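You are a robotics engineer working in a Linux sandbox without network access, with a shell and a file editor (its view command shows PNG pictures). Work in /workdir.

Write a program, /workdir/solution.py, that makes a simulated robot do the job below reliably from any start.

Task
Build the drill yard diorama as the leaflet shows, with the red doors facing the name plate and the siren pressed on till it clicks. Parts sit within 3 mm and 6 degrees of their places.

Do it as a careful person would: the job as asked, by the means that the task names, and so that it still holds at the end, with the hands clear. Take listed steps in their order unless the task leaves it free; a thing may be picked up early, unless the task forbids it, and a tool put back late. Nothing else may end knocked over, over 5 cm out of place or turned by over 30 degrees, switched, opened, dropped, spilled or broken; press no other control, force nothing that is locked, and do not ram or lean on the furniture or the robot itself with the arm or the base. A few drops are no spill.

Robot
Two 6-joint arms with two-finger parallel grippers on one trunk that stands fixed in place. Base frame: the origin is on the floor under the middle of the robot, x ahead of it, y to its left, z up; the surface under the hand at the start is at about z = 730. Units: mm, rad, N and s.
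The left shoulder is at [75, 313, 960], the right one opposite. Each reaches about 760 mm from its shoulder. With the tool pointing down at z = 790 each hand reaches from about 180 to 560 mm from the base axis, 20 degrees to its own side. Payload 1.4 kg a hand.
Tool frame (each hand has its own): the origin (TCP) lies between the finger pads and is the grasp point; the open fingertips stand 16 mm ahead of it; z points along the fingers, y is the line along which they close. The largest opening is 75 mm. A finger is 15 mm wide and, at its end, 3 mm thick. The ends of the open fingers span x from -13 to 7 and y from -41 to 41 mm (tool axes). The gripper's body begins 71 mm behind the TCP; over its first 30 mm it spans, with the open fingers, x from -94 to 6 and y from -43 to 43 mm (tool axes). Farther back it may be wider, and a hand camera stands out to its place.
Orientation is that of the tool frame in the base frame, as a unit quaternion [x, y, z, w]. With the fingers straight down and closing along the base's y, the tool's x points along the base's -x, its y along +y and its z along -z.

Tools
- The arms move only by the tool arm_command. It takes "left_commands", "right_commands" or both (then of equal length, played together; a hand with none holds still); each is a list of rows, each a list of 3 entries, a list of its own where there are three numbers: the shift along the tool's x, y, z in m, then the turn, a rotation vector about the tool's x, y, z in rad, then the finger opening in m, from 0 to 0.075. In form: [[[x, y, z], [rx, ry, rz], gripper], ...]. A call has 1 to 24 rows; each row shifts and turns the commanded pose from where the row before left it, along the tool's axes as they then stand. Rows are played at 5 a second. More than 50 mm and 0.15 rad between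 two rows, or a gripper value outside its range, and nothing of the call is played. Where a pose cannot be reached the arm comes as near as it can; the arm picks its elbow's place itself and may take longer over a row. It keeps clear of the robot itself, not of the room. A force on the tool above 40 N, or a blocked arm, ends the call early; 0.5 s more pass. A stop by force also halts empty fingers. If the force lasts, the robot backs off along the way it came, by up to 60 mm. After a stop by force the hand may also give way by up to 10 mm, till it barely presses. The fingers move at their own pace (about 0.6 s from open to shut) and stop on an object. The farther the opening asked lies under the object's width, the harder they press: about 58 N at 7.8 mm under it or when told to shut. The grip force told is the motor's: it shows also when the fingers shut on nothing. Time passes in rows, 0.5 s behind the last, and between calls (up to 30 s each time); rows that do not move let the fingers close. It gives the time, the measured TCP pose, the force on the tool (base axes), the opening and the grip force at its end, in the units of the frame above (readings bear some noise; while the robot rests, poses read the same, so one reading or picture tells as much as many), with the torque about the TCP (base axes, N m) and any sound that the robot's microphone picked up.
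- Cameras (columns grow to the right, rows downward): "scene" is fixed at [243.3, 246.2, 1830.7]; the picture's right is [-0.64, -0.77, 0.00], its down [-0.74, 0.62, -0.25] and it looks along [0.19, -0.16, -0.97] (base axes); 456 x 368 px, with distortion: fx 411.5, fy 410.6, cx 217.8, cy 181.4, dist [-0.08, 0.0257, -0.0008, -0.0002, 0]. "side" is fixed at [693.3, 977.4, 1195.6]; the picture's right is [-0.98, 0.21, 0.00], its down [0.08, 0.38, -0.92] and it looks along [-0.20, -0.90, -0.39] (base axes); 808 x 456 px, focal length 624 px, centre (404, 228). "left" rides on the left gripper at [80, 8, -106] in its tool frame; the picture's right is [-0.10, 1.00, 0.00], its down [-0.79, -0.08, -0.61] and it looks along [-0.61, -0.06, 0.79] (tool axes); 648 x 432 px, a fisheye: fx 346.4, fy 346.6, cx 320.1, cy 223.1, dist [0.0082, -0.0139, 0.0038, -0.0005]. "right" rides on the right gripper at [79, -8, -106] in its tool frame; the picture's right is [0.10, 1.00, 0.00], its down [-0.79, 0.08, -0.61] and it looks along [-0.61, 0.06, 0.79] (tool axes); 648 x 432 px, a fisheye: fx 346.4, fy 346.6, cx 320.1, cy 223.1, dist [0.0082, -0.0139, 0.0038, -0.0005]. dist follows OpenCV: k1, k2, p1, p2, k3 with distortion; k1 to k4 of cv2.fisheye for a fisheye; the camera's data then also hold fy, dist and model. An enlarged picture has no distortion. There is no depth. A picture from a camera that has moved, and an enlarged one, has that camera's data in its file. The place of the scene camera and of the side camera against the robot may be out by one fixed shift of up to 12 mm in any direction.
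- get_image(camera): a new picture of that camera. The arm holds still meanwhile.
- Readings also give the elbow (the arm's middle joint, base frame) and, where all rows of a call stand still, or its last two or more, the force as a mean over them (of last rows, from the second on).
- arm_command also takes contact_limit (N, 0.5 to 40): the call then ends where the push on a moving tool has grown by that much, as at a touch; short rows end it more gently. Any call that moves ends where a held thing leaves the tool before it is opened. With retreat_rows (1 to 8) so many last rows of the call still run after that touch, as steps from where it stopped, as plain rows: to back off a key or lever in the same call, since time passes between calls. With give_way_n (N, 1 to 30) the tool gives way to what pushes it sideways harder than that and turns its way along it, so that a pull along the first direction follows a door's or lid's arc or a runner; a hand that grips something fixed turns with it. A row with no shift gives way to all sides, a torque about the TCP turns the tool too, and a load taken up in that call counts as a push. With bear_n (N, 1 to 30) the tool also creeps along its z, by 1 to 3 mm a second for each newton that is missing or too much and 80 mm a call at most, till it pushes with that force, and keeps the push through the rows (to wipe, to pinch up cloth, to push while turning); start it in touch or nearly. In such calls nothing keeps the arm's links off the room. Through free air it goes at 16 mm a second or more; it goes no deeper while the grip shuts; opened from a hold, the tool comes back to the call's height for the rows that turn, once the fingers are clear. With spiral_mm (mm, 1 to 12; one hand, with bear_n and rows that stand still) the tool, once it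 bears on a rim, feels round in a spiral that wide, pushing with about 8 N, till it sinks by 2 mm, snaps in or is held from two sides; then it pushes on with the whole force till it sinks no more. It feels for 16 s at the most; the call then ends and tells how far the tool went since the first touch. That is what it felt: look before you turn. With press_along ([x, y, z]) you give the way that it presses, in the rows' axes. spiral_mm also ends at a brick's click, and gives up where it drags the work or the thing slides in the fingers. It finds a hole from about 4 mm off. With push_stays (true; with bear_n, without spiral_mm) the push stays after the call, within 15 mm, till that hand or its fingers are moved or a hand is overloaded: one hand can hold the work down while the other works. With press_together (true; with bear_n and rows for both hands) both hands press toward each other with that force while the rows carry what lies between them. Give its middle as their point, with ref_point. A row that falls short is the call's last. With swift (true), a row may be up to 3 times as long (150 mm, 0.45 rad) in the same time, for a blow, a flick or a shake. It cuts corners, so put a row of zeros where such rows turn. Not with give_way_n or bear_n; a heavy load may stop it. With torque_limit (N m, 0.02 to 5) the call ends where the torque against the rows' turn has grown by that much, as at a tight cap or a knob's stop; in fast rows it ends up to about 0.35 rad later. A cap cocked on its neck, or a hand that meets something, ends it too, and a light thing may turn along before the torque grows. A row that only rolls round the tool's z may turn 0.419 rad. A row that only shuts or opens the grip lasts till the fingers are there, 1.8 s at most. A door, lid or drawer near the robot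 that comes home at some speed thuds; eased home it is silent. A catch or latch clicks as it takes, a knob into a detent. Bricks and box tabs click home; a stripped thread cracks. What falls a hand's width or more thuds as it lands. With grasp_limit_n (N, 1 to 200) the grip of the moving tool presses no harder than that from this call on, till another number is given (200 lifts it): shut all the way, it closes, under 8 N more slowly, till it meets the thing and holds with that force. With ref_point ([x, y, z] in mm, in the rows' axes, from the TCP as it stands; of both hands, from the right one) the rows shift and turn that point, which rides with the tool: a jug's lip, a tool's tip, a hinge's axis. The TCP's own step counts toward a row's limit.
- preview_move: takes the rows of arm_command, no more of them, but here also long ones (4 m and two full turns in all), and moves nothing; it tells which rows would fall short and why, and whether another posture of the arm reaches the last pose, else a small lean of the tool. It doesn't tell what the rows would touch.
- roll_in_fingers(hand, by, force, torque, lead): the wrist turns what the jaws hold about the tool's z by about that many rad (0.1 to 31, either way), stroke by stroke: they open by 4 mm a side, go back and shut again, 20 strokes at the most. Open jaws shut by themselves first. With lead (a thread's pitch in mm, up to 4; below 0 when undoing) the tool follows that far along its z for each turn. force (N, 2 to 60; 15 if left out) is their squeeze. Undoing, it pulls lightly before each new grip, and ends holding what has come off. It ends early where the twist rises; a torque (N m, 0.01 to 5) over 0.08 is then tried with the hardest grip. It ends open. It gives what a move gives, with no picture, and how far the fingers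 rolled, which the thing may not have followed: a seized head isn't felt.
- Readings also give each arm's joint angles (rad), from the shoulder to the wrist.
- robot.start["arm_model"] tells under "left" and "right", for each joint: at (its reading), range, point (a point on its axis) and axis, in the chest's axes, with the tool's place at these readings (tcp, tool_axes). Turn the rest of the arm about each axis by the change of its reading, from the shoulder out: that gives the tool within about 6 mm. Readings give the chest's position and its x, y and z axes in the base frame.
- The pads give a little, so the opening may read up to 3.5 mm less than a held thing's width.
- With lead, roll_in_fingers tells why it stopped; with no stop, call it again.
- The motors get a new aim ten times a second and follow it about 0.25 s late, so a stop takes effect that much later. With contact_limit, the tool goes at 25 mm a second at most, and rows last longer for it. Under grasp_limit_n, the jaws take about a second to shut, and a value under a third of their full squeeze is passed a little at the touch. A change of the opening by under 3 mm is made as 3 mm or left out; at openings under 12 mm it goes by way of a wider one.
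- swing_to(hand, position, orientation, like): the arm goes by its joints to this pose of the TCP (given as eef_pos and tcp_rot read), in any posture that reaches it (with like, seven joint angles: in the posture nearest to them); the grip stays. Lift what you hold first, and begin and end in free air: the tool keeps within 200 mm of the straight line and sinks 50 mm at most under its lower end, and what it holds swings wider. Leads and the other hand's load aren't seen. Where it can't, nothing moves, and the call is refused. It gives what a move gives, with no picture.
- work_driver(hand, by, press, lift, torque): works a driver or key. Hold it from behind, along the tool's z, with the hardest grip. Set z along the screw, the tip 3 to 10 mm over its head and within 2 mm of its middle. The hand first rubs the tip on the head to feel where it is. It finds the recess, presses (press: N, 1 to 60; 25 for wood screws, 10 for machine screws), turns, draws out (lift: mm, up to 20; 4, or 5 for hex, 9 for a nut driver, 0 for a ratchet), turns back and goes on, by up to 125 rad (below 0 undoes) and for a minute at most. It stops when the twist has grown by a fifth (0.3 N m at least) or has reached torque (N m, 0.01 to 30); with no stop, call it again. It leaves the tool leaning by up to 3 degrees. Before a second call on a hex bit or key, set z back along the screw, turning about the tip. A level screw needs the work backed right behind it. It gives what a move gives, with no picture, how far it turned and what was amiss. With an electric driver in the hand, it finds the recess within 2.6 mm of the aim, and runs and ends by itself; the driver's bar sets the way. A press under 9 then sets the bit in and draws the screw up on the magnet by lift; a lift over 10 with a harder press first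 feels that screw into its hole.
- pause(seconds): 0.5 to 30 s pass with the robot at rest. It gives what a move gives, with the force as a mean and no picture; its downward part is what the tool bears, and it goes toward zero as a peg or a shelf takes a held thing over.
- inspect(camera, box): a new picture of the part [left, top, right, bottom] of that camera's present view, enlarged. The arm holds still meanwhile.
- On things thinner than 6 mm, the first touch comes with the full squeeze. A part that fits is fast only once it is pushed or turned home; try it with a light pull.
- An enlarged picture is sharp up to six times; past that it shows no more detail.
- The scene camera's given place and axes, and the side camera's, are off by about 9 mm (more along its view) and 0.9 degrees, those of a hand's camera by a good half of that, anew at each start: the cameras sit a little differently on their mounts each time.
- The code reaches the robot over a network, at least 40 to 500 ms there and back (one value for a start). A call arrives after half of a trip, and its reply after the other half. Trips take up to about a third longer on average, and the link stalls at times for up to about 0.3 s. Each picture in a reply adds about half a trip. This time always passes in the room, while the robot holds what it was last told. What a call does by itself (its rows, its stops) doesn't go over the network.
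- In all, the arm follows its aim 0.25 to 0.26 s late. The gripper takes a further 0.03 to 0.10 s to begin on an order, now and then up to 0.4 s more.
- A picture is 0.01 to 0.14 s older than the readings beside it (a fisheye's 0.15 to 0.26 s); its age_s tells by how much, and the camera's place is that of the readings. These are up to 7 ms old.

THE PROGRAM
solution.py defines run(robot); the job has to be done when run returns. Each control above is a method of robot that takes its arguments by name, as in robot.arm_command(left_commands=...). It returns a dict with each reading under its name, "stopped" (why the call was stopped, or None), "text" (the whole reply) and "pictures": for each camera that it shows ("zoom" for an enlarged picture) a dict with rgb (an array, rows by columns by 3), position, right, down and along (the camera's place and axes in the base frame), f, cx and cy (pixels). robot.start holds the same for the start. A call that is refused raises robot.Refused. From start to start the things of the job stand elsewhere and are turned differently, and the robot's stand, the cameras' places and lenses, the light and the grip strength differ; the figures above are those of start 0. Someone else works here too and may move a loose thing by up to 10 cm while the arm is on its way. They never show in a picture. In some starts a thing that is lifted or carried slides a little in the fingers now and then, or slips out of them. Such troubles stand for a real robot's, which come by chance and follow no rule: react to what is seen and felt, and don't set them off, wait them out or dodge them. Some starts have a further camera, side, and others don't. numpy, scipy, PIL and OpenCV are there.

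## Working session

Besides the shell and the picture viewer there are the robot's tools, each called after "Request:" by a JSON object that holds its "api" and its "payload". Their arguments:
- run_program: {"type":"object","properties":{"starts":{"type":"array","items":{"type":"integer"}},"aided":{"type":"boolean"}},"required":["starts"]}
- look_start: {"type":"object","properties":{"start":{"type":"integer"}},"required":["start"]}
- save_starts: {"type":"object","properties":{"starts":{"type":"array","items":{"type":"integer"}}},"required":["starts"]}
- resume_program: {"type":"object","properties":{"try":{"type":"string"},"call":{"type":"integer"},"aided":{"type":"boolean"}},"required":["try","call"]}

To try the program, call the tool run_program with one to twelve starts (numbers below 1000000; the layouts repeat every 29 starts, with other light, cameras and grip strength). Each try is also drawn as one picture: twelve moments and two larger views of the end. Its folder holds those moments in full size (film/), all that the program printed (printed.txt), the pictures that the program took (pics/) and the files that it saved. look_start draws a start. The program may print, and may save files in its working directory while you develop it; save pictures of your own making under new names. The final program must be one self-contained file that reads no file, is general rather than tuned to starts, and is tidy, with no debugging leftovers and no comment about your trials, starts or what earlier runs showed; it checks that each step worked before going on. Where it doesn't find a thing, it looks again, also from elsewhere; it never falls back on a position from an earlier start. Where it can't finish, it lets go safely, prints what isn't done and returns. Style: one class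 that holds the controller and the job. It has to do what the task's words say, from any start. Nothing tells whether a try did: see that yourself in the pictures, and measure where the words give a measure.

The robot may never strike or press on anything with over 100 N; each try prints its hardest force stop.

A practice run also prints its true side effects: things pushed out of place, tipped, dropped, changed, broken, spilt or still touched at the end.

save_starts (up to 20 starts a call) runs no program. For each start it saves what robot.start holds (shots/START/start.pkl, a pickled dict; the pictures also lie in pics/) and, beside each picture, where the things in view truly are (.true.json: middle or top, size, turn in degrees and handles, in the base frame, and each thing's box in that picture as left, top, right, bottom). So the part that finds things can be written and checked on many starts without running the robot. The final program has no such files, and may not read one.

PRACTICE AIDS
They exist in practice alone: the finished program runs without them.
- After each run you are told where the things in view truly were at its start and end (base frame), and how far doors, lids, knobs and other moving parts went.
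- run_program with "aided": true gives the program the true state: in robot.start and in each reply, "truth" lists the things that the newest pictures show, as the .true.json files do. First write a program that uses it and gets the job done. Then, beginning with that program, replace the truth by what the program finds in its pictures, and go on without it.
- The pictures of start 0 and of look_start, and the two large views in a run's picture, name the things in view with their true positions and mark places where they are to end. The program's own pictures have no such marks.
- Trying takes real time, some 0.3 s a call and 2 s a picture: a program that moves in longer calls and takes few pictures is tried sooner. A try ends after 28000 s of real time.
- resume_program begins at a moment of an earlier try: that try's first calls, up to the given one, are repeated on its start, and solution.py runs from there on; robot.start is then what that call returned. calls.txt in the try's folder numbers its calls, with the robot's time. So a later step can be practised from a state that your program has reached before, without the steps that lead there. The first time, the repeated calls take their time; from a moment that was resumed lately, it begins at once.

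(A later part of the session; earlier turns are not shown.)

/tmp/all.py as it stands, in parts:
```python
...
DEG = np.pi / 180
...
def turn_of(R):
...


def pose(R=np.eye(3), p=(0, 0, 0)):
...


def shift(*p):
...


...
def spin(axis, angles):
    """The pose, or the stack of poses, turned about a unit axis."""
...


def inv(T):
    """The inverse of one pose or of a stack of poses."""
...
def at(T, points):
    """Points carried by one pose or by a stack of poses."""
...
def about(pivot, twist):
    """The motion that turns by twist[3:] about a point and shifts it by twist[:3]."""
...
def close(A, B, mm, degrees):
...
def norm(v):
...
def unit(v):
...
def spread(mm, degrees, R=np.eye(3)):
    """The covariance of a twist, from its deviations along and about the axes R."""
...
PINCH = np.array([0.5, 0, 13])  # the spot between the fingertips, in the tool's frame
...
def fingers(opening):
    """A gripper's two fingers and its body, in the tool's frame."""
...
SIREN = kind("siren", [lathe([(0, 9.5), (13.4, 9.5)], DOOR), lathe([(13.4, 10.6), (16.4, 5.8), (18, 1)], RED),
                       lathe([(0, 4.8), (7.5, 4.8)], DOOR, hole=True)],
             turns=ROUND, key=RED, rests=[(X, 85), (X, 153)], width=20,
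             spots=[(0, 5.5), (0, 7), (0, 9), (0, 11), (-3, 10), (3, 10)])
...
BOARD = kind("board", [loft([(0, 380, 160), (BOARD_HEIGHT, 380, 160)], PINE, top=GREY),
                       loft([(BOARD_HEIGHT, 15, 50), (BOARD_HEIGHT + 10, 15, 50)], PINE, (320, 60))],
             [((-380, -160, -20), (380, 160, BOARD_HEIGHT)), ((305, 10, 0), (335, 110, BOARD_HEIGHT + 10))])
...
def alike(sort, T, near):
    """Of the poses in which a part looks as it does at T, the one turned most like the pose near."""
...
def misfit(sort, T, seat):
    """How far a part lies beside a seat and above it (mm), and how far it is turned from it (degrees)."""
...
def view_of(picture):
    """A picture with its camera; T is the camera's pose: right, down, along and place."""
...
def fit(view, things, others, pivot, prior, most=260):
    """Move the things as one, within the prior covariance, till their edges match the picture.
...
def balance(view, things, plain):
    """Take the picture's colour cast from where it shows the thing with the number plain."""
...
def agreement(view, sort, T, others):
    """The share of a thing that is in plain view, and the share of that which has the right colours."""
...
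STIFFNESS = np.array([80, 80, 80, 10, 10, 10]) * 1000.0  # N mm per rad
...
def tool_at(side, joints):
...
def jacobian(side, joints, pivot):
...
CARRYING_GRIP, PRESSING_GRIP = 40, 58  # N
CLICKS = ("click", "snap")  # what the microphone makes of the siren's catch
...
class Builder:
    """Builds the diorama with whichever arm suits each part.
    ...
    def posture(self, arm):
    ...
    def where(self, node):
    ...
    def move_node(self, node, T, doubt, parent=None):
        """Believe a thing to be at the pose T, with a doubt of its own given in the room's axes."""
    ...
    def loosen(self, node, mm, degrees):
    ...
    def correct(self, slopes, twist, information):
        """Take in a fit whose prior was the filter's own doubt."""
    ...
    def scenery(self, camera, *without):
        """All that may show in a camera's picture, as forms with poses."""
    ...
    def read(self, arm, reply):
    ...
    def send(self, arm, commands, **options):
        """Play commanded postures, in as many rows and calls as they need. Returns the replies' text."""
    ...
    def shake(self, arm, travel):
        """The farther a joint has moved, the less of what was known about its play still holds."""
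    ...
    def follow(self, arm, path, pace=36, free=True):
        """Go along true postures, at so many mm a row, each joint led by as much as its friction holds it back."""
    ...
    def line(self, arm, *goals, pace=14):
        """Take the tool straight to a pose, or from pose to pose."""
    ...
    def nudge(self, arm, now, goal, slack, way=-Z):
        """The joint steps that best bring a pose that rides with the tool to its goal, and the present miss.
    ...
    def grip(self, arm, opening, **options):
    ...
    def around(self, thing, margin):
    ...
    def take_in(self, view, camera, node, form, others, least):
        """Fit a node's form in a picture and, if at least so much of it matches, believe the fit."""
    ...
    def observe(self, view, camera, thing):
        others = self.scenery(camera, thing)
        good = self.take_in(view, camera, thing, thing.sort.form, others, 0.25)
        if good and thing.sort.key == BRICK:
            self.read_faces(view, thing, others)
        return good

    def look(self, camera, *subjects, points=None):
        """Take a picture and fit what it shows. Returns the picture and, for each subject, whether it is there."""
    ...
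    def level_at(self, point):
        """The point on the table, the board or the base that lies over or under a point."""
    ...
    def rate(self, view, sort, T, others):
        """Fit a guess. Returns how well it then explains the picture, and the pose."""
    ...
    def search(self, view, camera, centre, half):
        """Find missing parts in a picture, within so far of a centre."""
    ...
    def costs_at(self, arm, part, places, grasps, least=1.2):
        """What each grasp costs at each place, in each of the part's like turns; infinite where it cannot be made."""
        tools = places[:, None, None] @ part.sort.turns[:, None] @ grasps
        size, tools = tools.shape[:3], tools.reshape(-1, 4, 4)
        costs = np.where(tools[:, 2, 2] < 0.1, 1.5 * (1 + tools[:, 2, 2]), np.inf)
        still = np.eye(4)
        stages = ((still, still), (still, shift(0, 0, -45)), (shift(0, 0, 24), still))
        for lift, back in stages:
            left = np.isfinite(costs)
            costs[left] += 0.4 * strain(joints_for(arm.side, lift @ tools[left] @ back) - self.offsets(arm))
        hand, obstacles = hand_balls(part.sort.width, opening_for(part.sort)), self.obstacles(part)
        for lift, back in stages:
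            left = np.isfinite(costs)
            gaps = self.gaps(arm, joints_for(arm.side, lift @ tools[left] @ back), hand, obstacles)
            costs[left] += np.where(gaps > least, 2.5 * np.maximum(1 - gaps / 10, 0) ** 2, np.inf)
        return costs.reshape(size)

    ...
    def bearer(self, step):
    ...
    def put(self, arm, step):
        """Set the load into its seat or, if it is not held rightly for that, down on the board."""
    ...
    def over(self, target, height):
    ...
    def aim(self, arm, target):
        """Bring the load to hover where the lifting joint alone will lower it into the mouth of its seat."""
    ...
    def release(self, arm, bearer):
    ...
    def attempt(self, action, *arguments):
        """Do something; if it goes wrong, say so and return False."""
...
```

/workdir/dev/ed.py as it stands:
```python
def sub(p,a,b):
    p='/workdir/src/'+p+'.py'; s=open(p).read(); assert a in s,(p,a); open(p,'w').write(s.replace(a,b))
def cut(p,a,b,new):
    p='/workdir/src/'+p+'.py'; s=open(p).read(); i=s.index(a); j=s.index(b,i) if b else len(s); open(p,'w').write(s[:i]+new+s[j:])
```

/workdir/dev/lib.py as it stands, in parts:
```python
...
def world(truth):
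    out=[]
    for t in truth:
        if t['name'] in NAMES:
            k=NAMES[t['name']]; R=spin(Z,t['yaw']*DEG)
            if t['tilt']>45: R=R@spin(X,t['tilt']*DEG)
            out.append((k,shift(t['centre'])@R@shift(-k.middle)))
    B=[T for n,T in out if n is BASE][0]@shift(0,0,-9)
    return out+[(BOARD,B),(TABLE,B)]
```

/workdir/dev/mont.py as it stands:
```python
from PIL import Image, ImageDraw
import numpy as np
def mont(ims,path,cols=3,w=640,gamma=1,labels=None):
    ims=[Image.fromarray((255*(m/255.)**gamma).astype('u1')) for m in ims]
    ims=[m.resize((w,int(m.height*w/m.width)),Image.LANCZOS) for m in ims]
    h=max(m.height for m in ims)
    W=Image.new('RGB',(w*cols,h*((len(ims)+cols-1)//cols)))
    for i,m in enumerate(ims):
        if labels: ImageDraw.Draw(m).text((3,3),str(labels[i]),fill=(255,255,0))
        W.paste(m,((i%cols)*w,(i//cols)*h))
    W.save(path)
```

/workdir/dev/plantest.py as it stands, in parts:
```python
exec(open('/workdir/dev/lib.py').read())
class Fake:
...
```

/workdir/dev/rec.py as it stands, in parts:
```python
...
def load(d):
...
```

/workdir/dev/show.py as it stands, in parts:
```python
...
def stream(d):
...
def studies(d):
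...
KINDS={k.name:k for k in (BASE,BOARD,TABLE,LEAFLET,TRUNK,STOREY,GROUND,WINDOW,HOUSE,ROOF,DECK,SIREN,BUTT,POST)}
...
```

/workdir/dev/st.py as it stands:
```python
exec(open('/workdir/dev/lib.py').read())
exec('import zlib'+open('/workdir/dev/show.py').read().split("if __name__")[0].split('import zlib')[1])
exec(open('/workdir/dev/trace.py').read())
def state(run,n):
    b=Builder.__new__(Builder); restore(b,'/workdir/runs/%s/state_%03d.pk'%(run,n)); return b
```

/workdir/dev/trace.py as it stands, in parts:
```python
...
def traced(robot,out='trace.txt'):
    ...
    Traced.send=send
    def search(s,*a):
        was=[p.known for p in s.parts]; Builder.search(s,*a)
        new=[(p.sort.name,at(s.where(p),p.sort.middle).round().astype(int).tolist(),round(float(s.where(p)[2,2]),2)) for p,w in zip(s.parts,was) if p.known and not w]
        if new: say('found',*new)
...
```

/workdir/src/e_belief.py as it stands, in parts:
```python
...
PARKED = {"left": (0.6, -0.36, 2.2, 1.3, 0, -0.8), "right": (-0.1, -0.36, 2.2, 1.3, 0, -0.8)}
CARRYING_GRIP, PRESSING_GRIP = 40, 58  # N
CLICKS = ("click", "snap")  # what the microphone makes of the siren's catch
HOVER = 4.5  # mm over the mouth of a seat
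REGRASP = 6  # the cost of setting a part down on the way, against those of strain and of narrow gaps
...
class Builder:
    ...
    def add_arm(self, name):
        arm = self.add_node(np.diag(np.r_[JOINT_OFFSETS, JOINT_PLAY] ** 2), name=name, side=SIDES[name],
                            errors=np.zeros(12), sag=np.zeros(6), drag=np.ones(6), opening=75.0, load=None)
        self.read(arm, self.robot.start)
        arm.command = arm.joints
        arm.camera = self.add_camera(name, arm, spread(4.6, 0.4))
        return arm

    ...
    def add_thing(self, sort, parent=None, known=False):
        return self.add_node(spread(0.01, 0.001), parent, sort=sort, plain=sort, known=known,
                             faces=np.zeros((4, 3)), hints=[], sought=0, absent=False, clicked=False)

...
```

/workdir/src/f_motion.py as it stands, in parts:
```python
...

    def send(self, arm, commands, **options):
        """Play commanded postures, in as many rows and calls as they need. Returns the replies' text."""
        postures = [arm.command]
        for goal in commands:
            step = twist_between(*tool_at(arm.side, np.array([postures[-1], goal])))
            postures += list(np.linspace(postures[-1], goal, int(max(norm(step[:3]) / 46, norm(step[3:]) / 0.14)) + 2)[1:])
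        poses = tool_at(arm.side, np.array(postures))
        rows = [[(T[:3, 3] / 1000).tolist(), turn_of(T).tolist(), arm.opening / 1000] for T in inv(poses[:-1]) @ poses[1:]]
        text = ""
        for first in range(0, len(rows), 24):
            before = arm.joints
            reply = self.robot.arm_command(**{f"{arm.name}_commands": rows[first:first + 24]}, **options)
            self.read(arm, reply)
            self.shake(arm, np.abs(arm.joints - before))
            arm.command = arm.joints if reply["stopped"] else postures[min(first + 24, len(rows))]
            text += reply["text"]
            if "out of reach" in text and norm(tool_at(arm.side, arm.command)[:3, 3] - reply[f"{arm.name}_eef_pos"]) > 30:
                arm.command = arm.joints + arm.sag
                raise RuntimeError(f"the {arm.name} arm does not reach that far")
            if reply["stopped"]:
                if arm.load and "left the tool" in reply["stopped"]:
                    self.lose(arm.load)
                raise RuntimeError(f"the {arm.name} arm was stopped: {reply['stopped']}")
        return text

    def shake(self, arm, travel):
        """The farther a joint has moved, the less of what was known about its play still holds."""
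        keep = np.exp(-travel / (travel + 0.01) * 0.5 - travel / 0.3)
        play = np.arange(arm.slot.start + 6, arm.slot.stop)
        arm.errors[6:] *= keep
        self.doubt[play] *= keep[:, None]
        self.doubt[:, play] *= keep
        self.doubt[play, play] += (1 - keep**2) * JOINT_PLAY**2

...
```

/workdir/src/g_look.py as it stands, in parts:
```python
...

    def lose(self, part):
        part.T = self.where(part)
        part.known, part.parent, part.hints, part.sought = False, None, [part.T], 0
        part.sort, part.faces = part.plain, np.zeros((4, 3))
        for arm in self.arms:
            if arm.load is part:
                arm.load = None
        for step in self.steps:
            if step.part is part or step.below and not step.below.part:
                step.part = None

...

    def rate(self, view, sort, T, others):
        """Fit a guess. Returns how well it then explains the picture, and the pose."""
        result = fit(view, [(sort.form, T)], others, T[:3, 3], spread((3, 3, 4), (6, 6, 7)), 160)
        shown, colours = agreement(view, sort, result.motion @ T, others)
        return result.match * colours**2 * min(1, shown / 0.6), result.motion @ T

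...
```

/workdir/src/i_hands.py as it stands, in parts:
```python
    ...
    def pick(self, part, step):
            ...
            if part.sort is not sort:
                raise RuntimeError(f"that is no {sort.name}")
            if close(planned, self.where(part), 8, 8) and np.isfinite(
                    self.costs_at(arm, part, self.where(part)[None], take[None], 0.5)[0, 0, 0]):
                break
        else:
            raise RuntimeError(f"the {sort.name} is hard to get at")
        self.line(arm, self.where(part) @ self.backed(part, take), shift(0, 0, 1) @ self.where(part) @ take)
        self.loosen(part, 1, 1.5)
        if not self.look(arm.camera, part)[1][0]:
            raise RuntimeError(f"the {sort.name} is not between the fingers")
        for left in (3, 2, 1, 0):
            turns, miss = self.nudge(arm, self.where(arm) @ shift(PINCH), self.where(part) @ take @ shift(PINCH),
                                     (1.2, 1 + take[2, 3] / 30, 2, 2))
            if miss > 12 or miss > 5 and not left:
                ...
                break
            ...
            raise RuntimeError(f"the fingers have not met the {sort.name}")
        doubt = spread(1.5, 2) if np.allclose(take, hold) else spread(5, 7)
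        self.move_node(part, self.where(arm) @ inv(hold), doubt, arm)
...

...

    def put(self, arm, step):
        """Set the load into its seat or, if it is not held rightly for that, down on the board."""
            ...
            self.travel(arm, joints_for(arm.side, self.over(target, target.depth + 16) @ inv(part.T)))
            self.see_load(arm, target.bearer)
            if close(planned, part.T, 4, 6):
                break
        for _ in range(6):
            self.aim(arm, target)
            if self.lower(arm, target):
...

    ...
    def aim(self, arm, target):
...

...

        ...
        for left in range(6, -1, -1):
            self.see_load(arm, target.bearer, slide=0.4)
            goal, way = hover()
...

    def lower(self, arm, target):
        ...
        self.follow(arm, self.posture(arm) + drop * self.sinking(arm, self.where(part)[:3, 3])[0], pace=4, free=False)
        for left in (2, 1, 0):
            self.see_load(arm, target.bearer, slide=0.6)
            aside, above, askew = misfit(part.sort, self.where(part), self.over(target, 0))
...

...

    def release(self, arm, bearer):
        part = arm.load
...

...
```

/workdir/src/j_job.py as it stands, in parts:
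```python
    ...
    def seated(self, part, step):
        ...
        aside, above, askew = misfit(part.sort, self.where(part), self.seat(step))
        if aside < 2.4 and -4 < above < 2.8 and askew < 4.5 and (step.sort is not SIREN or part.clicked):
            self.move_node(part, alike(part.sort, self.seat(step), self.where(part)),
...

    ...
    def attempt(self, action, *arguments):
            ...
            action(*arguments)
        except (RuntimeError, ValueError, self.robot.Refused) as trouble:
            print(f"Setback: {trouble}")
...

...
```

View /tmp/s.png

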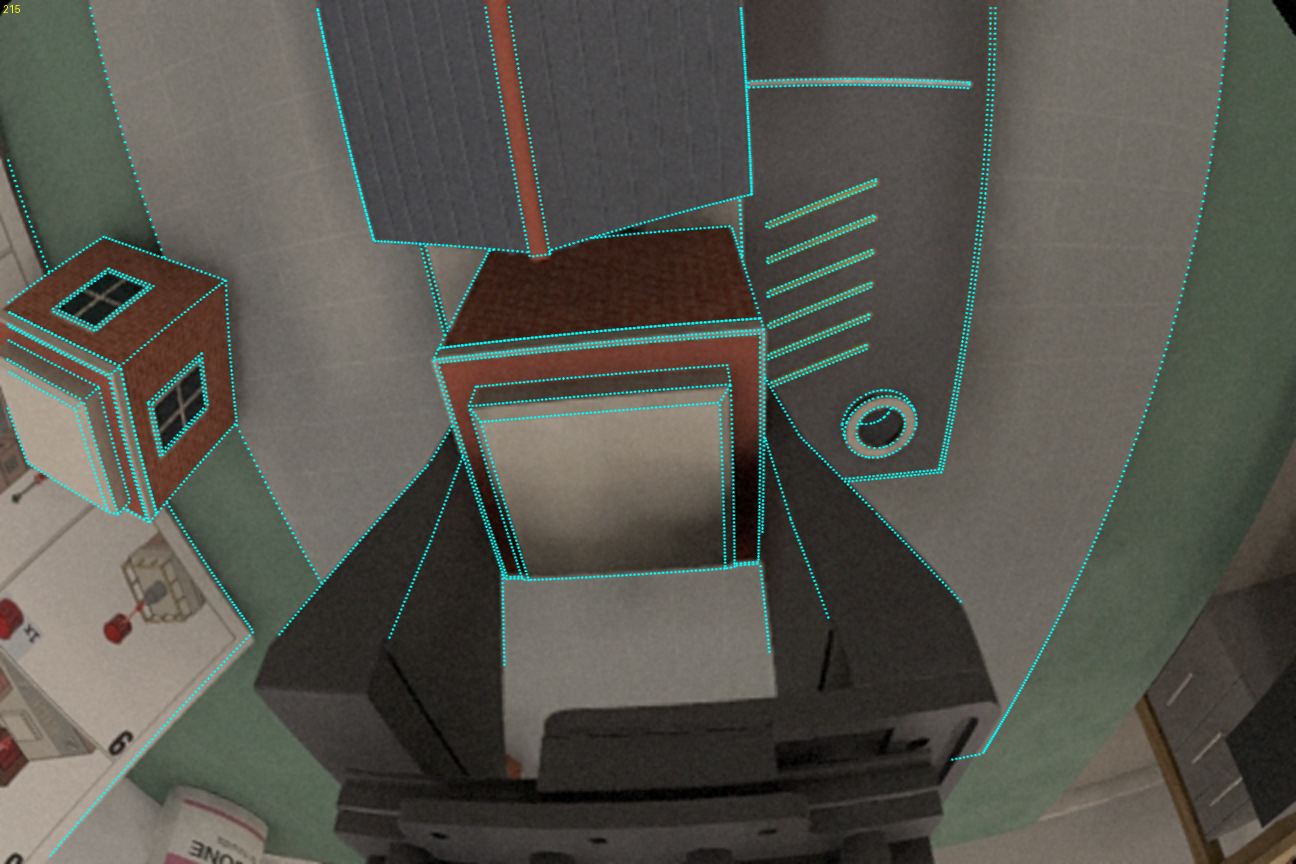

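```bash
cd /workdir; cp -r src /tmp/src_016; cat > /tmp/e1.py <<'EOF'
exec(open('/workdir/dev/ed.py').read())
sub('e_belief','CARRYING_GRIP, PRESSING_GRIP = 40, 58  # N','CARRYING_GRIP, PRESSING_GRIP = 18, 58  # N; the hollow parts stand no hard grip')
sub('e_belief','opening=75.0, load=None)','opening=75.0, load=None, hold=None)')
sub('f_motion','''    def send(self, arm, commands, **options):
        """Play commanded postures, in as many rows and calls as they need. Returns the replies' text."""''','''    def send(self, arm, commands, **options):
        """Play commanded postures, in as many rows and calls as they need."""''')
sub('f_motion','''        text = ""
        for first''','''        for first''')
cut('f_motion','''            text += reply["text"]''','''    def shake(''','''            if arm.load and any(sound in reply["text"] for sound in CLICKS):
                arm.load.clicked = True
            short = norm(tool_at(arm.side, arm.command)[:3, 3] - reply[f"{arm.name}_eef_pos"])
            if "out of reach" in reply["text"] and short > 30:
                arm.command = arm.joints + arm.sag
                raise RuntimeError(f"the {arm.name} arm does not reach that far")
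            if reply["stopped"]:
                if arm.load and "left the tool" in reply["stopped"]:
                    self.lose(arm.load)
                raise RuntimeError(f"the {arm.name} arm was stopped: {reply['stopped']}")

''')
cut('g_look','''    def rate(self''','''    def search(''','''    def rate(self, view, sort, T, others, pivot=None, prior=spread((3, 3, 4), (6, 6, 7))):
        """Fit a guess. Returns how well it then explains the picture, and the pose."""
        result = fit(view, [(sort.form, T)], others, T[:3, 3] if pivot is None else pivot, prior, 200)
        shown, colours = agreement(view, sort, result.motion @ T, others)
        return result.match * colours**2 * min(1, shown / 0.6), result.motion @ T

''')
sub('g_look','''    def lose(self, part):''','''    def stand(self, part):
        """Take in that a part which is about upright on one level stands flat on it."""
        T = self.where(part)
        levels = [self.level_at(corner)[2] for corner in self.around(part, 3)]
        if T[2, 2] > 0.99 and np.ptp(levels) < 1 and abs(T[2, 3] - levels[0]) < 5:
            slopes = self.slopes(part, T[:3, 3]) - self.slopes(self.board, T[:3, 3])
            miss = np.r_[0, 0, np.mean(levels) - T[2, 3], np.cross(T[:3, 2], self.where(self.board)[:3, 2])]
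            information = np.linalg.inv(spread((100, 100, 0.5), (0.3, 0.3, 100)))
            pull = np.linalg.inv(slopes @ self.doubt @ slopes.T)
            self.correct(slopes, np.linalg.solve(information + pull, information @ miss), information)

    def lose(self, part):''')
cut('i_hands','''        self.loosen(part, 1, 1.5)
        if not self.look''','''        for left in (3, 2, 1, 0):''','''        self.loosen(part, 1, 1.5)
        if not self.look(arm.camera, part)[1][0]:
            raise RuntimeError(f"the {sort.name} is not between the fingers")
        self.stand(part)
''')
cut('i_hands','''        doubt = spread(1.5, 2) if''','''    def put(''','''        off = inv(self.where(arm)) @ self.where(part) @ take  # shutting takes away all of it but two shifts and a swing
        off = np.r_[at(off, PINCH) - PINCH, turn_of(off)] * (1, 0, 1, 0, 1, 0)
        arm.load, arm.hold, part.clicked = part, about(PINCH, off) @ inv(hold), False
        self.move_node(part, self.where(arm) @ arm.hold, spread(0.01, 0.001), arm)
        self.line(arm, shift(0, 0, 24) @ self.where(arm))
        self.see_load(arm, None, spread(1, 2) if np.allclose(take, hold) else spread(5, 7))
        arm.hold = part.T

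    def fit_load(self, view, arm, hold, doubt):
        """Fit the load from one way of lying in the fingers, out of which it may have slid down or swung."""
        sort, tool = arm.load.sort, self.where(arm)
        T, pivot, aside = tool @ hold, at(tool, PINCH), unit(np.cross(tool[:3, 1], Z))
        prior = doubt + spread((0.6, 0.35, 3), (1, 5, 1), np.c_[aside, tool[:3, 1], np.cross(aside, tool[:3, 1])])
        score, found = self.rate(view, sort, T, self.scenery(arm.camera, arm.load), pivot, prior)
        if sort.round:  # its size in the picture does not tell its distance well enough
            ray, pull = unit(at(found, sort.middle) - view.T[:3, 3]), np.linalg.inv(prior[:3, :3])
            found = shift(-ray * (ray @ pull @ (at(found @ inv(T), pivot) - pivot)) / (ray @ pull @ ray)) @ found
        return score, inv(tool) @ alike(sort, found, T)

    def see_load(self, arm, bearer=None, doubt=0):
        """Find how the load lies in the fingers now, and where its bearer is."""
        part, beside = arm.load, [self.base, bearer or self.base]
        view, there = self.look(arm.camera, *beside)
        if part.sort.round:
            view = self.look(arm.camera, *beside, points=self.around(part, 16))[0]
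        score, hold = self.fit_load(view, arm, arm.hold, doubt)
        if score < 0.7 * part.score or not close(hold, arm.hold, 3, 8):
            down = -Z @ self.where(arm)[:3, :3] * (1, 0, 1)
            holds = [hold] + [shift(down * drop) @ about(PINCH, np.r_[0, 0, 0, Y * swing * DEG]) @ arm.hold
                              for drop, swing in SLIPS]
            score, hold = max((self.fit_load(view, arm, hold, 0) for hold in holds), key=lambda pair: pair[0])
            if score < 0.08:
                raise RuntimeError(f"the {part.sort.name} is not to be seen in the fingers")
            arm.hold = hold
        part.T, part.score = hold, score
        if bearer and bearer is not self.board and not (bearer.known and any(there)):
            self.base.known = there[0]
            raise RuntimeError(f"the place for the {part.sort.name} is not to be seen")

''')
sub('e_belief','absent=False, clicked=False)','absent=False, clicked=False, score=0.3)')
sub('e_belief','HOVER = 4.5','SLIPS = [(drop, 0) for drop in (-5, 0, 6, 12, 18)] + [(0, swing) for swing in range(-90, 91, 12)]  # mm, degrees\nHOVER = 4.5')
sub('i_hands','self.see_load(arm, target.bearer, slide=0.4)','self.see_load(arm, target.bearer)')
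cut('i_hands','''        for left in (2, 1, 0):
            self.see_load(arm, target.bearer, slide=0.6)''','''    def release(''','''        for left, most in ((2, 2), (1, 3.2), (0, 2 + target.depth / 3)):
            self.see_load(arm, target.bearer)
            aside, above, askew = misfit(part.sort, self.where(part), self.over(target, 0))
            if part.sort is SIREN and target.depth and aside < target.play + 0.8 and -1 < above < target.depth - 2.8:
                return self.press(arm)
            if aside < target.play + 0.6 and above < most and askew < 5:
                return True
            if aside > target.play + 0.3 or not left:
                return False
            goal = alike(part.sort, self.over(target, -2.5), self.where(part))
            turns, _ = self.nudge(arm, self.where(part), goal, (0.8, 0.8, 1.2, 1.5))
            self.follow(arm, self.posture(arm) + turns, pace=4, free=False)

    def press(self, arm):
        """Push the load straight down, harder and harder, till it clicks. Returns whether it has stayed on its pin."""
        part = arm.load
        self.grip(arm, 0, grasp_limit_n=PRESSING_GRIP)
        rest, start = arm.joints + arm.sag, self.where(part)[:3, 3]
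        yielding = -jacobian(arm.side, self.posture(arm), start)[2] / STIFFNESS
        for force in range(5, 48, 3):
            if not self.attempt(self.send, arm, [rest + force * yielding] * 2) or part.clicked or arm.force[2] > 36:
                break
            moved = self.where(part)[:3, 3] - start
            if norm(moved[:2]) > 3 + force / 8 or moved[2] < -6 - force / 6:
                self.send(arm, [rest] * 2)
                return False
        return True

''')
sub('j_job','aside < 2.4 and -4 < above < 2.8','aside < 2.6 and -4 < above < 4')
EOF
python3 /tmp/e1.py; grep -n "press" -A22 runs/014_start14/trace.txt | sed -n 1,20p | cut -c1-150;  grep -n " press" -A14 runs/014_start7/trace.txt | sed -n 1,18p | cut -c1-150;  grep -n " press" -A14 runs/016_start21/trace.txt | sed -n 1,18p | cut -c1-150
```

```text
65: 62    97    press left
66- 63    99     grip 0 -> 18.7
67- 66   102       F [-0.4 -1.3  5. ] [334.9 385.1 780.9]
68- 67   103       F [-0.1 -0.5  8.3] [334.5 384.9 780.2]
69- 68   104       F [ 0.3 -0.6 12.8] [334.5 385.1 779.7]
70- 69   106       F [ 0.3 -0.7 14.8] [334.8 384.8 778.7] heard: snap
71- 70   107       F [-1.2 -1.6 19.6] [334.5 385.  778.3]
72- 71   108       F [ 0.  -1.2 22.9] [334.5 385.2 777.8]
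73- 72   109       F [-0.1  0.  25.1] [332.3 384.4 776.8]
74- 73   110       F [-0.6 -0.2 28.9] [331.3 384.2 775.6]
75- 74   111       F [-1.8  0.1 30.4] [329.8 383.6 773. ]
76- 75   112       F [-1.2 -0.5 33.7] [329.5 384.  772.5]
77- 77   114    see left roof d 0.58/232 3.0mm 0.3d; window 0.69/230 2.0mm 0.2d
78- 78   114    see left NO board 0.00/36 0.0mm 0.0d; roof d 0.52/235 0.9mm 0.0d; siren 0.44/175 0.2mm 1.3d
79- 78   114      misfit [-0.9  1.4 -2.2] 1.0d
80: 78   114    press left
81- 79   116       F [-1.3 -1.5  5.7] [336.8 383.3 779.4]
82- 79   116     grip 0 -> 18.7
83- 82   119       F [ 0.  -1.1  7.9] [336.4 384.4 779.1]
84- 83   120       F [ 0.1  0.  10.3] [336.3 384.5 778.7]
41: 51    90    press left
42- 52    92     grip 0 -> 19.4
43- 55    96       F [0.5 1.1 9.7] [407.7 328.4 777.1]
44- 56    97       F [-0.7  1.4 10.1] [407.4 328.3 776.7]
45- 57    99       F [-0.2  1.2 14.3] [407.3 328.  776.2]
46- 58   100       F [-0.2  0.7 16.6] [407.1 328.1 775.7]
47- 59   101       F [ 0.4  0.2 19.8] [406.9 328.  775.3]
48- 60   102       F [-1.3 -0.1 23.2] [406.6 328.4 774.4] heard: snap
49- 61   104       F [-1.4  0.8 26.4] [406.  328.6 773.6]
50- 62   105       F [-1.2  0.9 28.6] [402.9 329.1 770. ]
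51- 63   106       F [-2.4  1.1 31.3] [401.5 328.7 769. ]
52- 64   107       F [-1.9  1.5 34.2] [401.  328.8 768.1]
53- 66   109    see left base 0.52/212 2.5mm 0.3d; roof d 0.60/241 0.9mm 0.1d; NO ground 0.66/46 0.3mm 0.0d
54- 67   109    see left roof d 0.66/240 0.3mm 0.1d; siren 0.45/159 0.7mm 2.5d
55- 67   109      misfit [-0.7 -0.3 -1.8] 0.7d
56: 67   109    press left
57- 68   112     grip 0 -> 19.0
58- 70   114       F [-0.9  1.2  5.1] [408.1 329.4 776.4]
597:493   721    press left
598-494   724     grip 0 -> 19.3
599-496   727       F [ 1.9  0.2 11.9] [470.  127.1 946.7]
600-497   728       F [ 1.1  0.6 13.2] [469.5 127.1 946.1]
601-498   729       F [ 0.8 -0.7 14.9] [468.9 127.3 945.6]
602-499   730       F [ 1.2 -0.5 17.6] [468.2 127.2 944.8]
603-500   732       F [ 0.5 -0.4 20.5] [466.6 127.8 942.7]
604-501   733       F [-0.3  0.2 24.8] [466.5 128.  941.9]
605-502   734       F [ 1.   0.1 25.8] [466.  128.  937.6]
606-503   735       F [-0.2 -0.4 29.5] [465.9 127.9 936.2]
607-504   737       F [ 0.3  0.7 31.6] [465.8 128.1 935.7]
608-505   738   !! RuntimeError('the left arm was stopped: stopped in row 2 (left hand): the arm was blocked; the commanded pose is now the measured o
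609-505   738  withdraw left
610-506   740  withdraw right
611-506   740  put left siren
--
630:521   753    press left
631-522   756     grip 0 -> 19.3
```

```bash
cd /workdir; cat > /tmp/e2.py <<'EOF'
exec(open('/workdir/dev/ed.py').read())
cut('i_hands','''            holds = [hold] + [''','''        part.T, part.score''','''            slips = [shift(down * drop) @ about(PINCH, np.r_[0, 0, 0, Y * swing * DEG]) @ arm.hold for drop, swing in SLIPS]
            best = max((self.fit_load(view, arm, way, 0) for way in (hold, *slips)), key=lambda pair: pair[0])
            score, hold = best if best[0] > 1.15 * score else (score, hold)
            if score < 0.08:
                raise RuntimeError(f"the {part.sort.name} is not to be seen in the fingers")
            arm.hold = hold
''')
sub('i_hands','''        for _ in range(6):
            self.aim(arm, target)''','''        for farther in (0, 0, 2, -4, 6, -8):  # how far the load is from the camera is least certain, so vary that
            arm.hold = shift(farther * unit(PINCH - arm.camera.T[:3, 3])) @ arm.hold
            self.aim(arm, target)''')
sub('j_job','except (RuntimeError, ValueError, self.robot.Refused) as trouble:','except Exception as trouble:')
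EOF
python3 /tmp/e2.py; cat > dev/t14.py <<'EOF'
exec(open('st.py').read())
import collections
for d in sorted(glob.glob('/workdir/runs/'+sys.argv[1])):
    S=studies(d); R=collections.defaultdict(list)
    for n,b in stream(d):
        if n not in S or not S[n][5] or n<30 or n>490: continue
        th=[(KINDS[a],T) for a,T in S[n][4]]; tool,w=S[n][5]
        L=[(k,T) for k,T in th if k.width and abs(w-k.width)<3.5 and norm(at(T,k.middle)-at(tool,PINCH))<60]
        if not L: continue
        k,T=L[0]; name,kw,r=pickle.loads(zlib.decompress(b))
        if k.round!=(name=='inspect') or len(R[k.name])>11: continue
        v=view_of(list(r['pictures'].values())[-1]); v.T=S[n][1]
        forms=[(a.form,U) for a,U in th if U is not T]+[(fingers(round(w)),tool)]
        balance(v,forms,next(i for i,(f,_) in enumerate(forms) if f is BOARD.form))
        s=Bag(where=lambda a:tool,scenery=lambda *a:forms); s.rate=lambda *a:Builder.rate(s,*a)
        sc,h=Builder.fit_load(s,v,Bag(load=Bag(sort=k),camera=0),inv(tool)@T,0)
        R[k.name].append('%.2f'%sc)
    for k,v in R.items(): print(d[-7:],k[:8],*v)
EOF
cd dev; time python3 t14.py '016_start[28]*'; python3 t14.py '012_start[25]'
```

```text
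start21 water bu 0.29 0.26 0.23 0.22 0.21
start21 pump hou 0.36 0.36 0.37 0.38 0.34 0.29 0.29 0.28 0.28 0.29 0.29 0.29
start21 roof 0.41 0.42 0.40 0.40 0.41 0.38 0.41 0.39 0.40
start21 ground s 0.41 0.36 0.34 0.35 0.35 0.35 0.35 0.34 0.35 0.34 0.35 0.34
start21 window s 0.43 0.29 0.30 0.29 0.30 0.31 0.31 0.30 0.31 0.30 0.30 0.31
start21 roof dec 0.47
start21 siren 0.25 0.28 0.30 0.32 0.32 0.13 0.12 0.17 0.13 0.16 0.16 0.16
_start8 water bu 0.34 0.29 0.28 0.28 0.28 0.32 0.17 0.28 0.29 0.19 0.18 0.17
_start2 lantern  0.31 0.31 0.28 0.29 0.27 0.30 0.29 0.29 0.28 0.27 0.29 0.25
_start5 lantern  0.30 0.31 0.31 0.32 0.33 0.32 0.31 0.31 0.32 0.31 0.30 0.30
real	0m8.217s
user	0m13.359s
sys	0m0.462s
```

```bash
cd /workdir/dev; awk '$1>=60 && $1<=135' ../runs/016_start8/trace.txt | grep -v "miss " | cut -c1-140 | head -70; python3 tt.py 016_start8 butt 60 66 80 100 | cut -c1-200
```

```text
 60   120   grip 0 -> 28.1
 62   122   see right 
 63   122   see right water  0.54/245 0.9mm 12.2d
 63   122  put right water butt
 63   122   plan_put right water butt
 63   122     -> base [ 492.5 -106.   749.9] tilt 57
 65   129   see right base 0.38/209 2.8mm 0.3d; NO roof d 0.16/65 0.2mm 0.1d
 66   129   see right base 0.41/197 0.3mm 0.0d; water  0.49/255 4.2mm 2.7d
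 66   129   plan_put right water butt
 66   129     -> base [ 492.2 -105.7  749.3] tilt 55
 68   132   see right base 0.35/202 1.6mm 0.2d; NO roof d 0.21/152 0.1mm 0.1d
 69   132   see right base 0.40/187 0.2mm 0.1d; water  0.47/255 0.9mm 0.2d
 69   132   aim right 
 71   136    see right base 0.33/200 1.7mm 0.2d
 72   136    see right base 0.31/202 0.3mm 0.0d; water  0.47/255 0.3mm 0.8d; NO roof 0.42/60 0.0mm 0.0d
 72   136   lower right 
 74   139    see right base 0.33/186 0.7mm 0.1d
 75   139    see right base 0.28/195 0.1mm 0.1d; water  0.46/255 1.5mm 1.7d; NO roof 0.40/76 0.1mm 0.0d
 75   139      misfit [-0.3 -1.5  6.8] 2.3d
 77   143    see right base 0.29/189 0.6mm 0.2d
 78   143    see right base 0.31/176 0.2mm 0.1d; water  0.62/256 2.4mm 5.7d
 78   143      misfit [1.9 3.5 2.7] 2.7d
 78   143   aim right 
 80   146    see right NO base 0.25/186 2.5mm 0.3d; board 0.28/103 2.2mm 0.4d; pump h 0.38/234 1.7mm 0.2d
 81   146    see right base 0.31/190 0.2mm 0.0d; water  0.47/255 2.4mm 4.2d; NO roof 0.46/89 0.0mm 0.0d
 81   146   !! RuntimeError('the place for the water butt is not to be seen')
 81   146  withdraw left
 81   146  withdraw right
 82   150  seek_base
 86   157   see scene base 0.52/222 0.7mm 0.1d; board 0.55/239 0.2mm 0.0d
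 86   157  put right water butt
 86   157   plan_put right water butt
 86   157     -> base [ 492.7 -105.7  749.4] tilt 55
 88   163   see right base 0.50/207 2.3mm 0.4d
 89   163   see right base 0.44/87 0.2mm 0.0d; water  0.37/255 2.2mm 7.1d
 89   163   plan_put right water butt
 89   163     -> base [ 492.4 -105.4  749.6] tilt 48
 91   168   see right base 0.38/201 0.7mm 0.1d; NO roof d 0.23/144 0.1mm 0.0d
 92   168   see right base 0.34/191 0.1mm 0.1d; water  0.44/255 2.3mm 6.9d
 92   168   plan_put right water butt
 92   168     -> base [ 492.4 -105.4  749.6] tilt 55
 94   172   see right base 0.35/205 2.4mm 0.2d; NO roof d 0.21/149 0.1mm 0.1d
 95   172   see right base 0.40/188 0.1mm 0.1d; water  0.44/254 0.8mm 1.6d
 95   172   aim right 
 97   175    see right base 0.32/202 1.5mm 0.2d; NO roof d 0.22/169 0.1mm 0.1d
 98   175    see right base 0.35/194 0.2mm 0.1d; water  0.45/255 0.2mm 0.9d; NO roof 0.38/25 0.0mm 0.0d
100   178    see right base 0.33/203 0.5mm 0.1d; NO roof d 0.23/159 0.1mm 0.1d
101   178    see right base 0.34/197 0.1mm 0.0d; water  0.45/255 0.1mm 0.7d; NO roof 0.40/35 0.0mm 0.0d
103   182    see right base 0.33/198 0.1mm 0.0d; NO roof d 0.23/157 0.1mm 0.1d
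104   182    see right base 0.34/197 0.1mm 0.0d; water  0.44/255 0.1mm 1.2d; NO roof 0.40/35 0.0mm 0.0d
106   185    see right base 0.33/198 0.4mm 0.1d; NO roof d 0.23/150 0.1mm 0.1d
107   185    see right base 0.29/198 0.1mm 0.0d; water  0.45/255 0.1mm 0.7d; NO roof 0.41/53 0.0mm 0.0d
109   189    see right base 0.33/198 0.6mm 0.1d; NO roof d 0.23/152 0.1mm 0.1d
110   189    see right base 0.32/195 0.1mm 0.0d; water  0.44/255 0.1mm 0.1d; NO roof 0.41/45 0.0mm 0.0d
110   189   lower right 
112   192    see right base 0.33/187 0.8mm 0.1d
113   192    see right base 0.29/195 0.1mm 0.0d; water  0.48/254 2.1mm 2.3d; NO roof 0.39/78 0.0mm 0.0d
113   192      misfit [-1.4 -1.8  6.8] 2.8d
115   196    see right base 0.31/172 0.7mm 0.1d
116   196    see right base 0.31/192 0.2mm 0.1d; water  0.50/254 1.9mm 2.5d; NO roof 0.37/86 0.0mm 0.0d
116   196      misfit [4.2 2.2 6.6] 2.4d
116   196   aim right 
118   200    see right NO base 0.24/194 2.4mm 0.2d; board 0.28/93 2.1mm 0.4d
119   200    see right base 0.32/188 0.2mm 0.0d; water  0.45/254 1.7mm 3.4d; NO roof 0.42/88 0.0mm 0.0d
119   200   !! RuntimeError('the place for the water butt is not to be seen')
119   200  withdraw left
119   200  withdraw right
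120   203  seek_base
124   211   see scene base 0.53/221 0.6mm 0.0d; board 0.55/239 0.1mm 0.0d
124   211  put right water butt
60 [([343.0, -314.0, 754.0], 179.0, 90)] base ([462.0, 3.0, 750.0], -90.0)
66 [([490.0, -110.0, 793.0], 90.0, 3)] base ([462.0, 3.0, 750.0], -90.0)
    belief [([494.8, -106.0, 792.4], np.float64(134.1), np.float64(1.1))] base yaw -90.5
80 [([496.0, -106.0, 784.0], 107.0, 0)] base ([462.0, 3.0, 750.0], -90.0)
    belief [([498.0, -102.2, 782.4], np.float64(151.2), np.float64(0.4))] base yaw -90.5
100 [([498.0, -107.0, 786.0], 106.0, 5)] base ([462.0, 3.0, 750.0], -90.0)
    belief [([499.2, -101.1, 785.6], np.float64(149.9), np.float64(0.2))] base yaw -90.4
```

```bash
cd /workdir/dev; python3 show.py 016_start8 71 72 75 80 cols=2 w=750; grep -c . ../runs/016_start8/trace.txt; grep "see right" ../runs/016_start8/trace.txt | sed -n 1,8p | cut -c1-150
```

```text
660
 21    40   see right base 0.44/204 14.8mm 2.9d; NO storey 0.56/23 0.1mm 0.0d
 24    50   see right base 0.46/209 2.6mm 0.4d; NO pump h 0.48/44 0.4mm 0.1d; NO window 0.61/24 0.1mm 0.0d
 26    56   see right base 0.38/219 4.1mm 0.4d; board 0.45/247 1.8mm 0.1d; NO window 0.42/16 0.2mm 0.0d
 28    67   see right board 0.65/242 5.5mm 0.2d; water  0.44/238 2.3mm 5.5d
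 31    71   see right board 0.67/241 1.6mm 0.2d; water  0.45/237 1.0mm 2.6d
 34    76   see right 
 35    76   see right water  0.49/232 1.5mm 1.2d
 38    90   see right base 0.40/132 3.4mm 0.4d; board 0.39/247 0.9mm 0.2d
```

View /tmp/s.png

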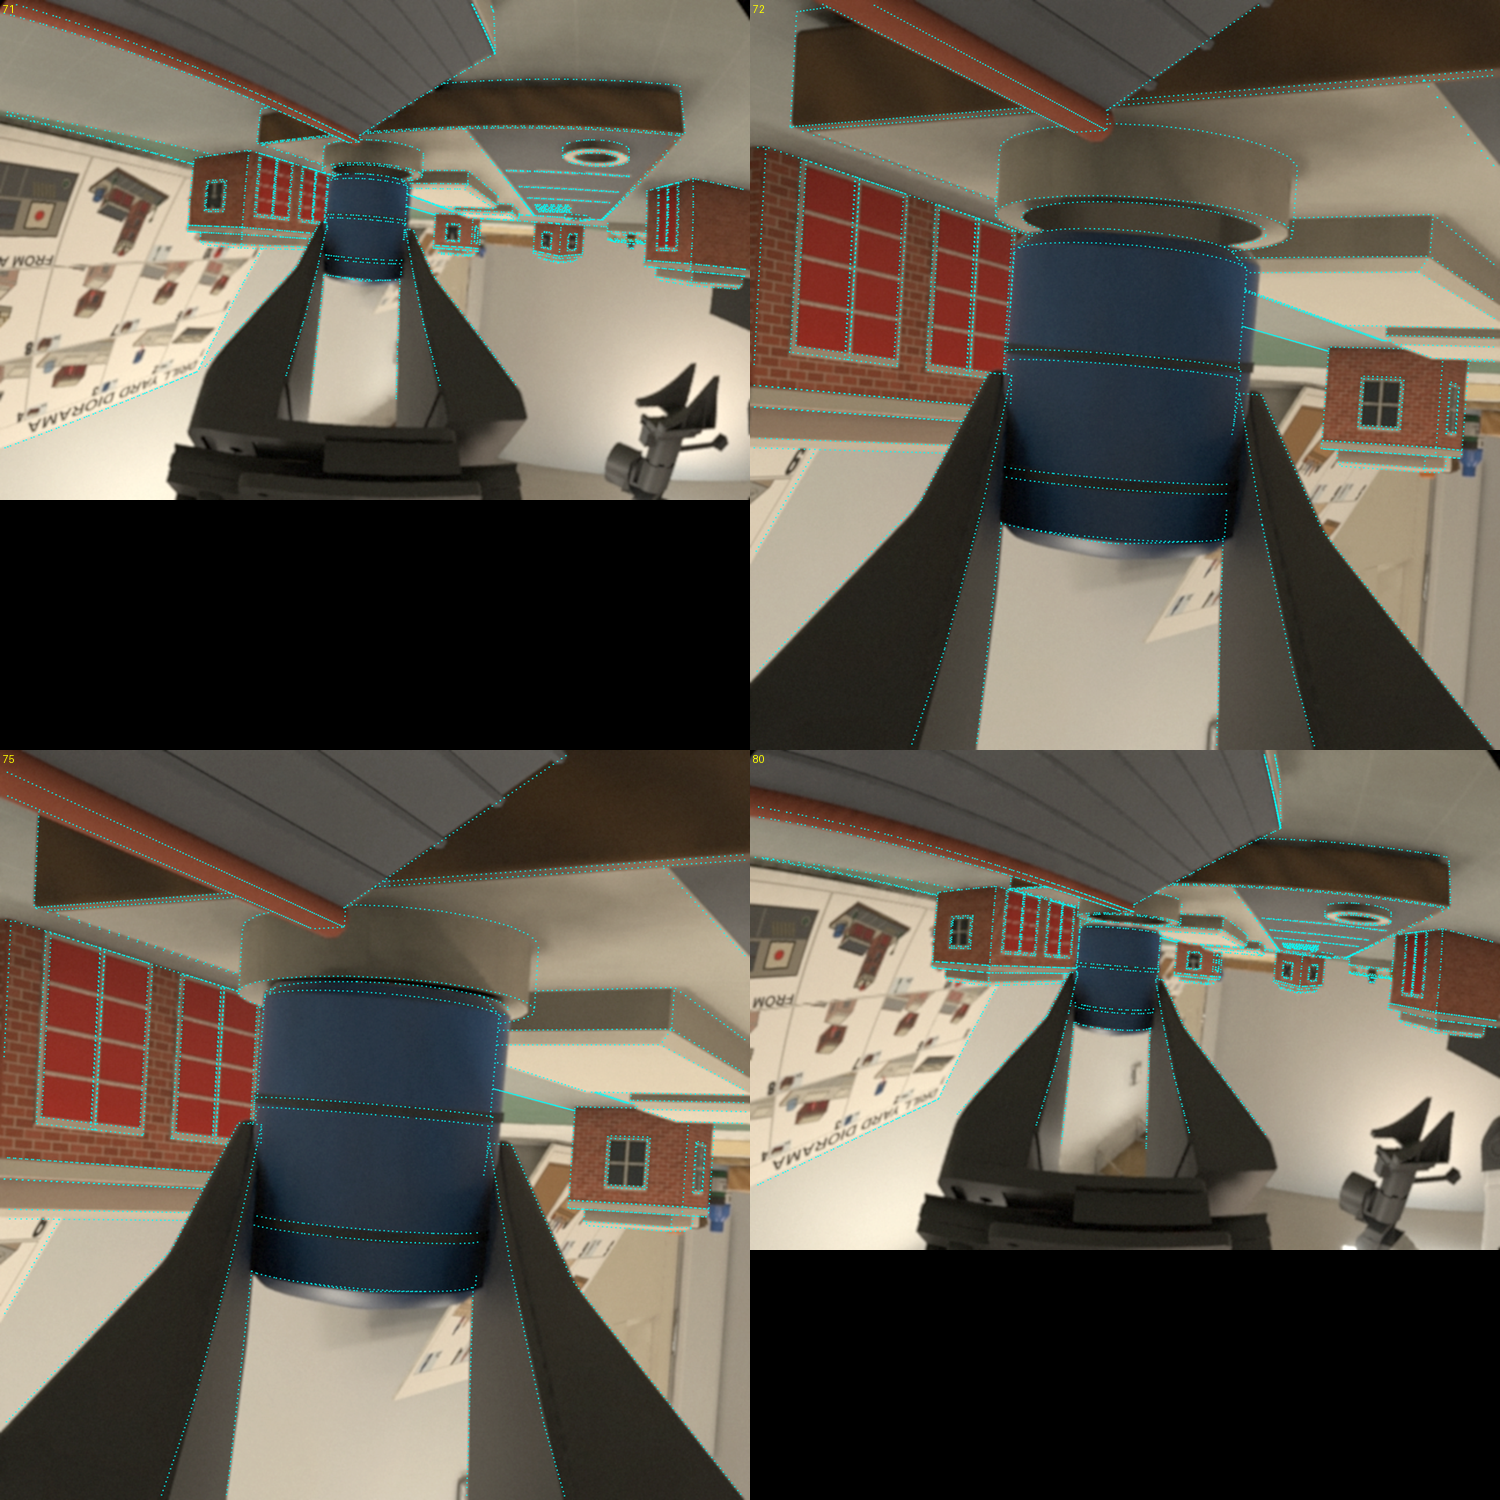

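```bash
cd /workdir; cat > /tmp/e3.py <<'EOF'
exec(open('/workdir/dev/ed.py').read())
sub('g_look','good = self.take_in(view, camera, thing, thing.sort.form, others, 0.25)','good = self.take_in(view, camera, thing, thing.sort.form, others, 0.25 if thing.sort.width else 0.2)')
sub('h_plan','''        still = np.eye(4)
''','''        level = 1 - (tools[:, 2, :3] @ unit(PINCH - arm.camera.T[:3, 3])) ** 2
        costs += part.sort.round * 5 * np.maximum(level - 0.45, 0)  # a level view tells little of where a small part is
        still = np.eye(4)
''')
s=open('/workdir/dev/lib.py').read()
s=s.replace('''            if t['tilt']>45: R=R@spin(X,t['tilt']*DEG)
''','''            if t['tilt']>45: R=R@spin(X,t['tilt']*DEG)
            elif t['tilt']>1:
                c=np.array(t['centre'])-[b for b in truth if b['name']=='diorama base'][0]['centre']
                out=X*np.sign(c[0]) if 160-abs(c[0])<380-abs(c[1]) else Y*np.sign(c[1])
                R=spin(np.cross(Z,out),t['tilt']*DEG)@R
''')
open('/workdir/dev/lib.py','w').write(s)
EOF
python3 /tmp/e3.py; cd dev; (python3 plantest.py $(seq 0 14) > /tmp/p1.txt &  python3 plantest.py $(seq 15 28) > /tmp/p2.txt; wait); cat /tmp/p1.txt /tmp/p2.txt | cut -c1-220
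```

```text
Traceback (most recent call last):
  File "/workdir/dev/plantest.py", line 37, in <module>
    b=setup(k); msg=''; t0=time.time(); rng=np.random.default_rng(k)
  File "/workdir/dev/plantest.py", line 5, in setup
    b=Builder(Fake(k)); W=world(tru.truth(k)); z=spread(1,1)
                          ~~~~~^^^^^^^^^^^^^^
  File "<string>", line 34, in world
AttributeError: 'numpy.ndarray' object has no attribute 'append'
Traceback (most recent call last):
  File "/workdir/dev/plantest.py", line 37, in <module>
    b=setup(k); msg=''; t0=time.time(); rng=np.random.default_rng(k)
  File "/workdir/dev/plantest.py", line 5, in setup
    b=Builder(Fake(k)); W=world(tru.truth(k)); z=spread(1,1)
                          ~~~~~^^^^^^^^^^^^^^
  File "<string>", line 34, in world
AttributeError: 'numpy.ndarray' object has no attribute 'append'
```

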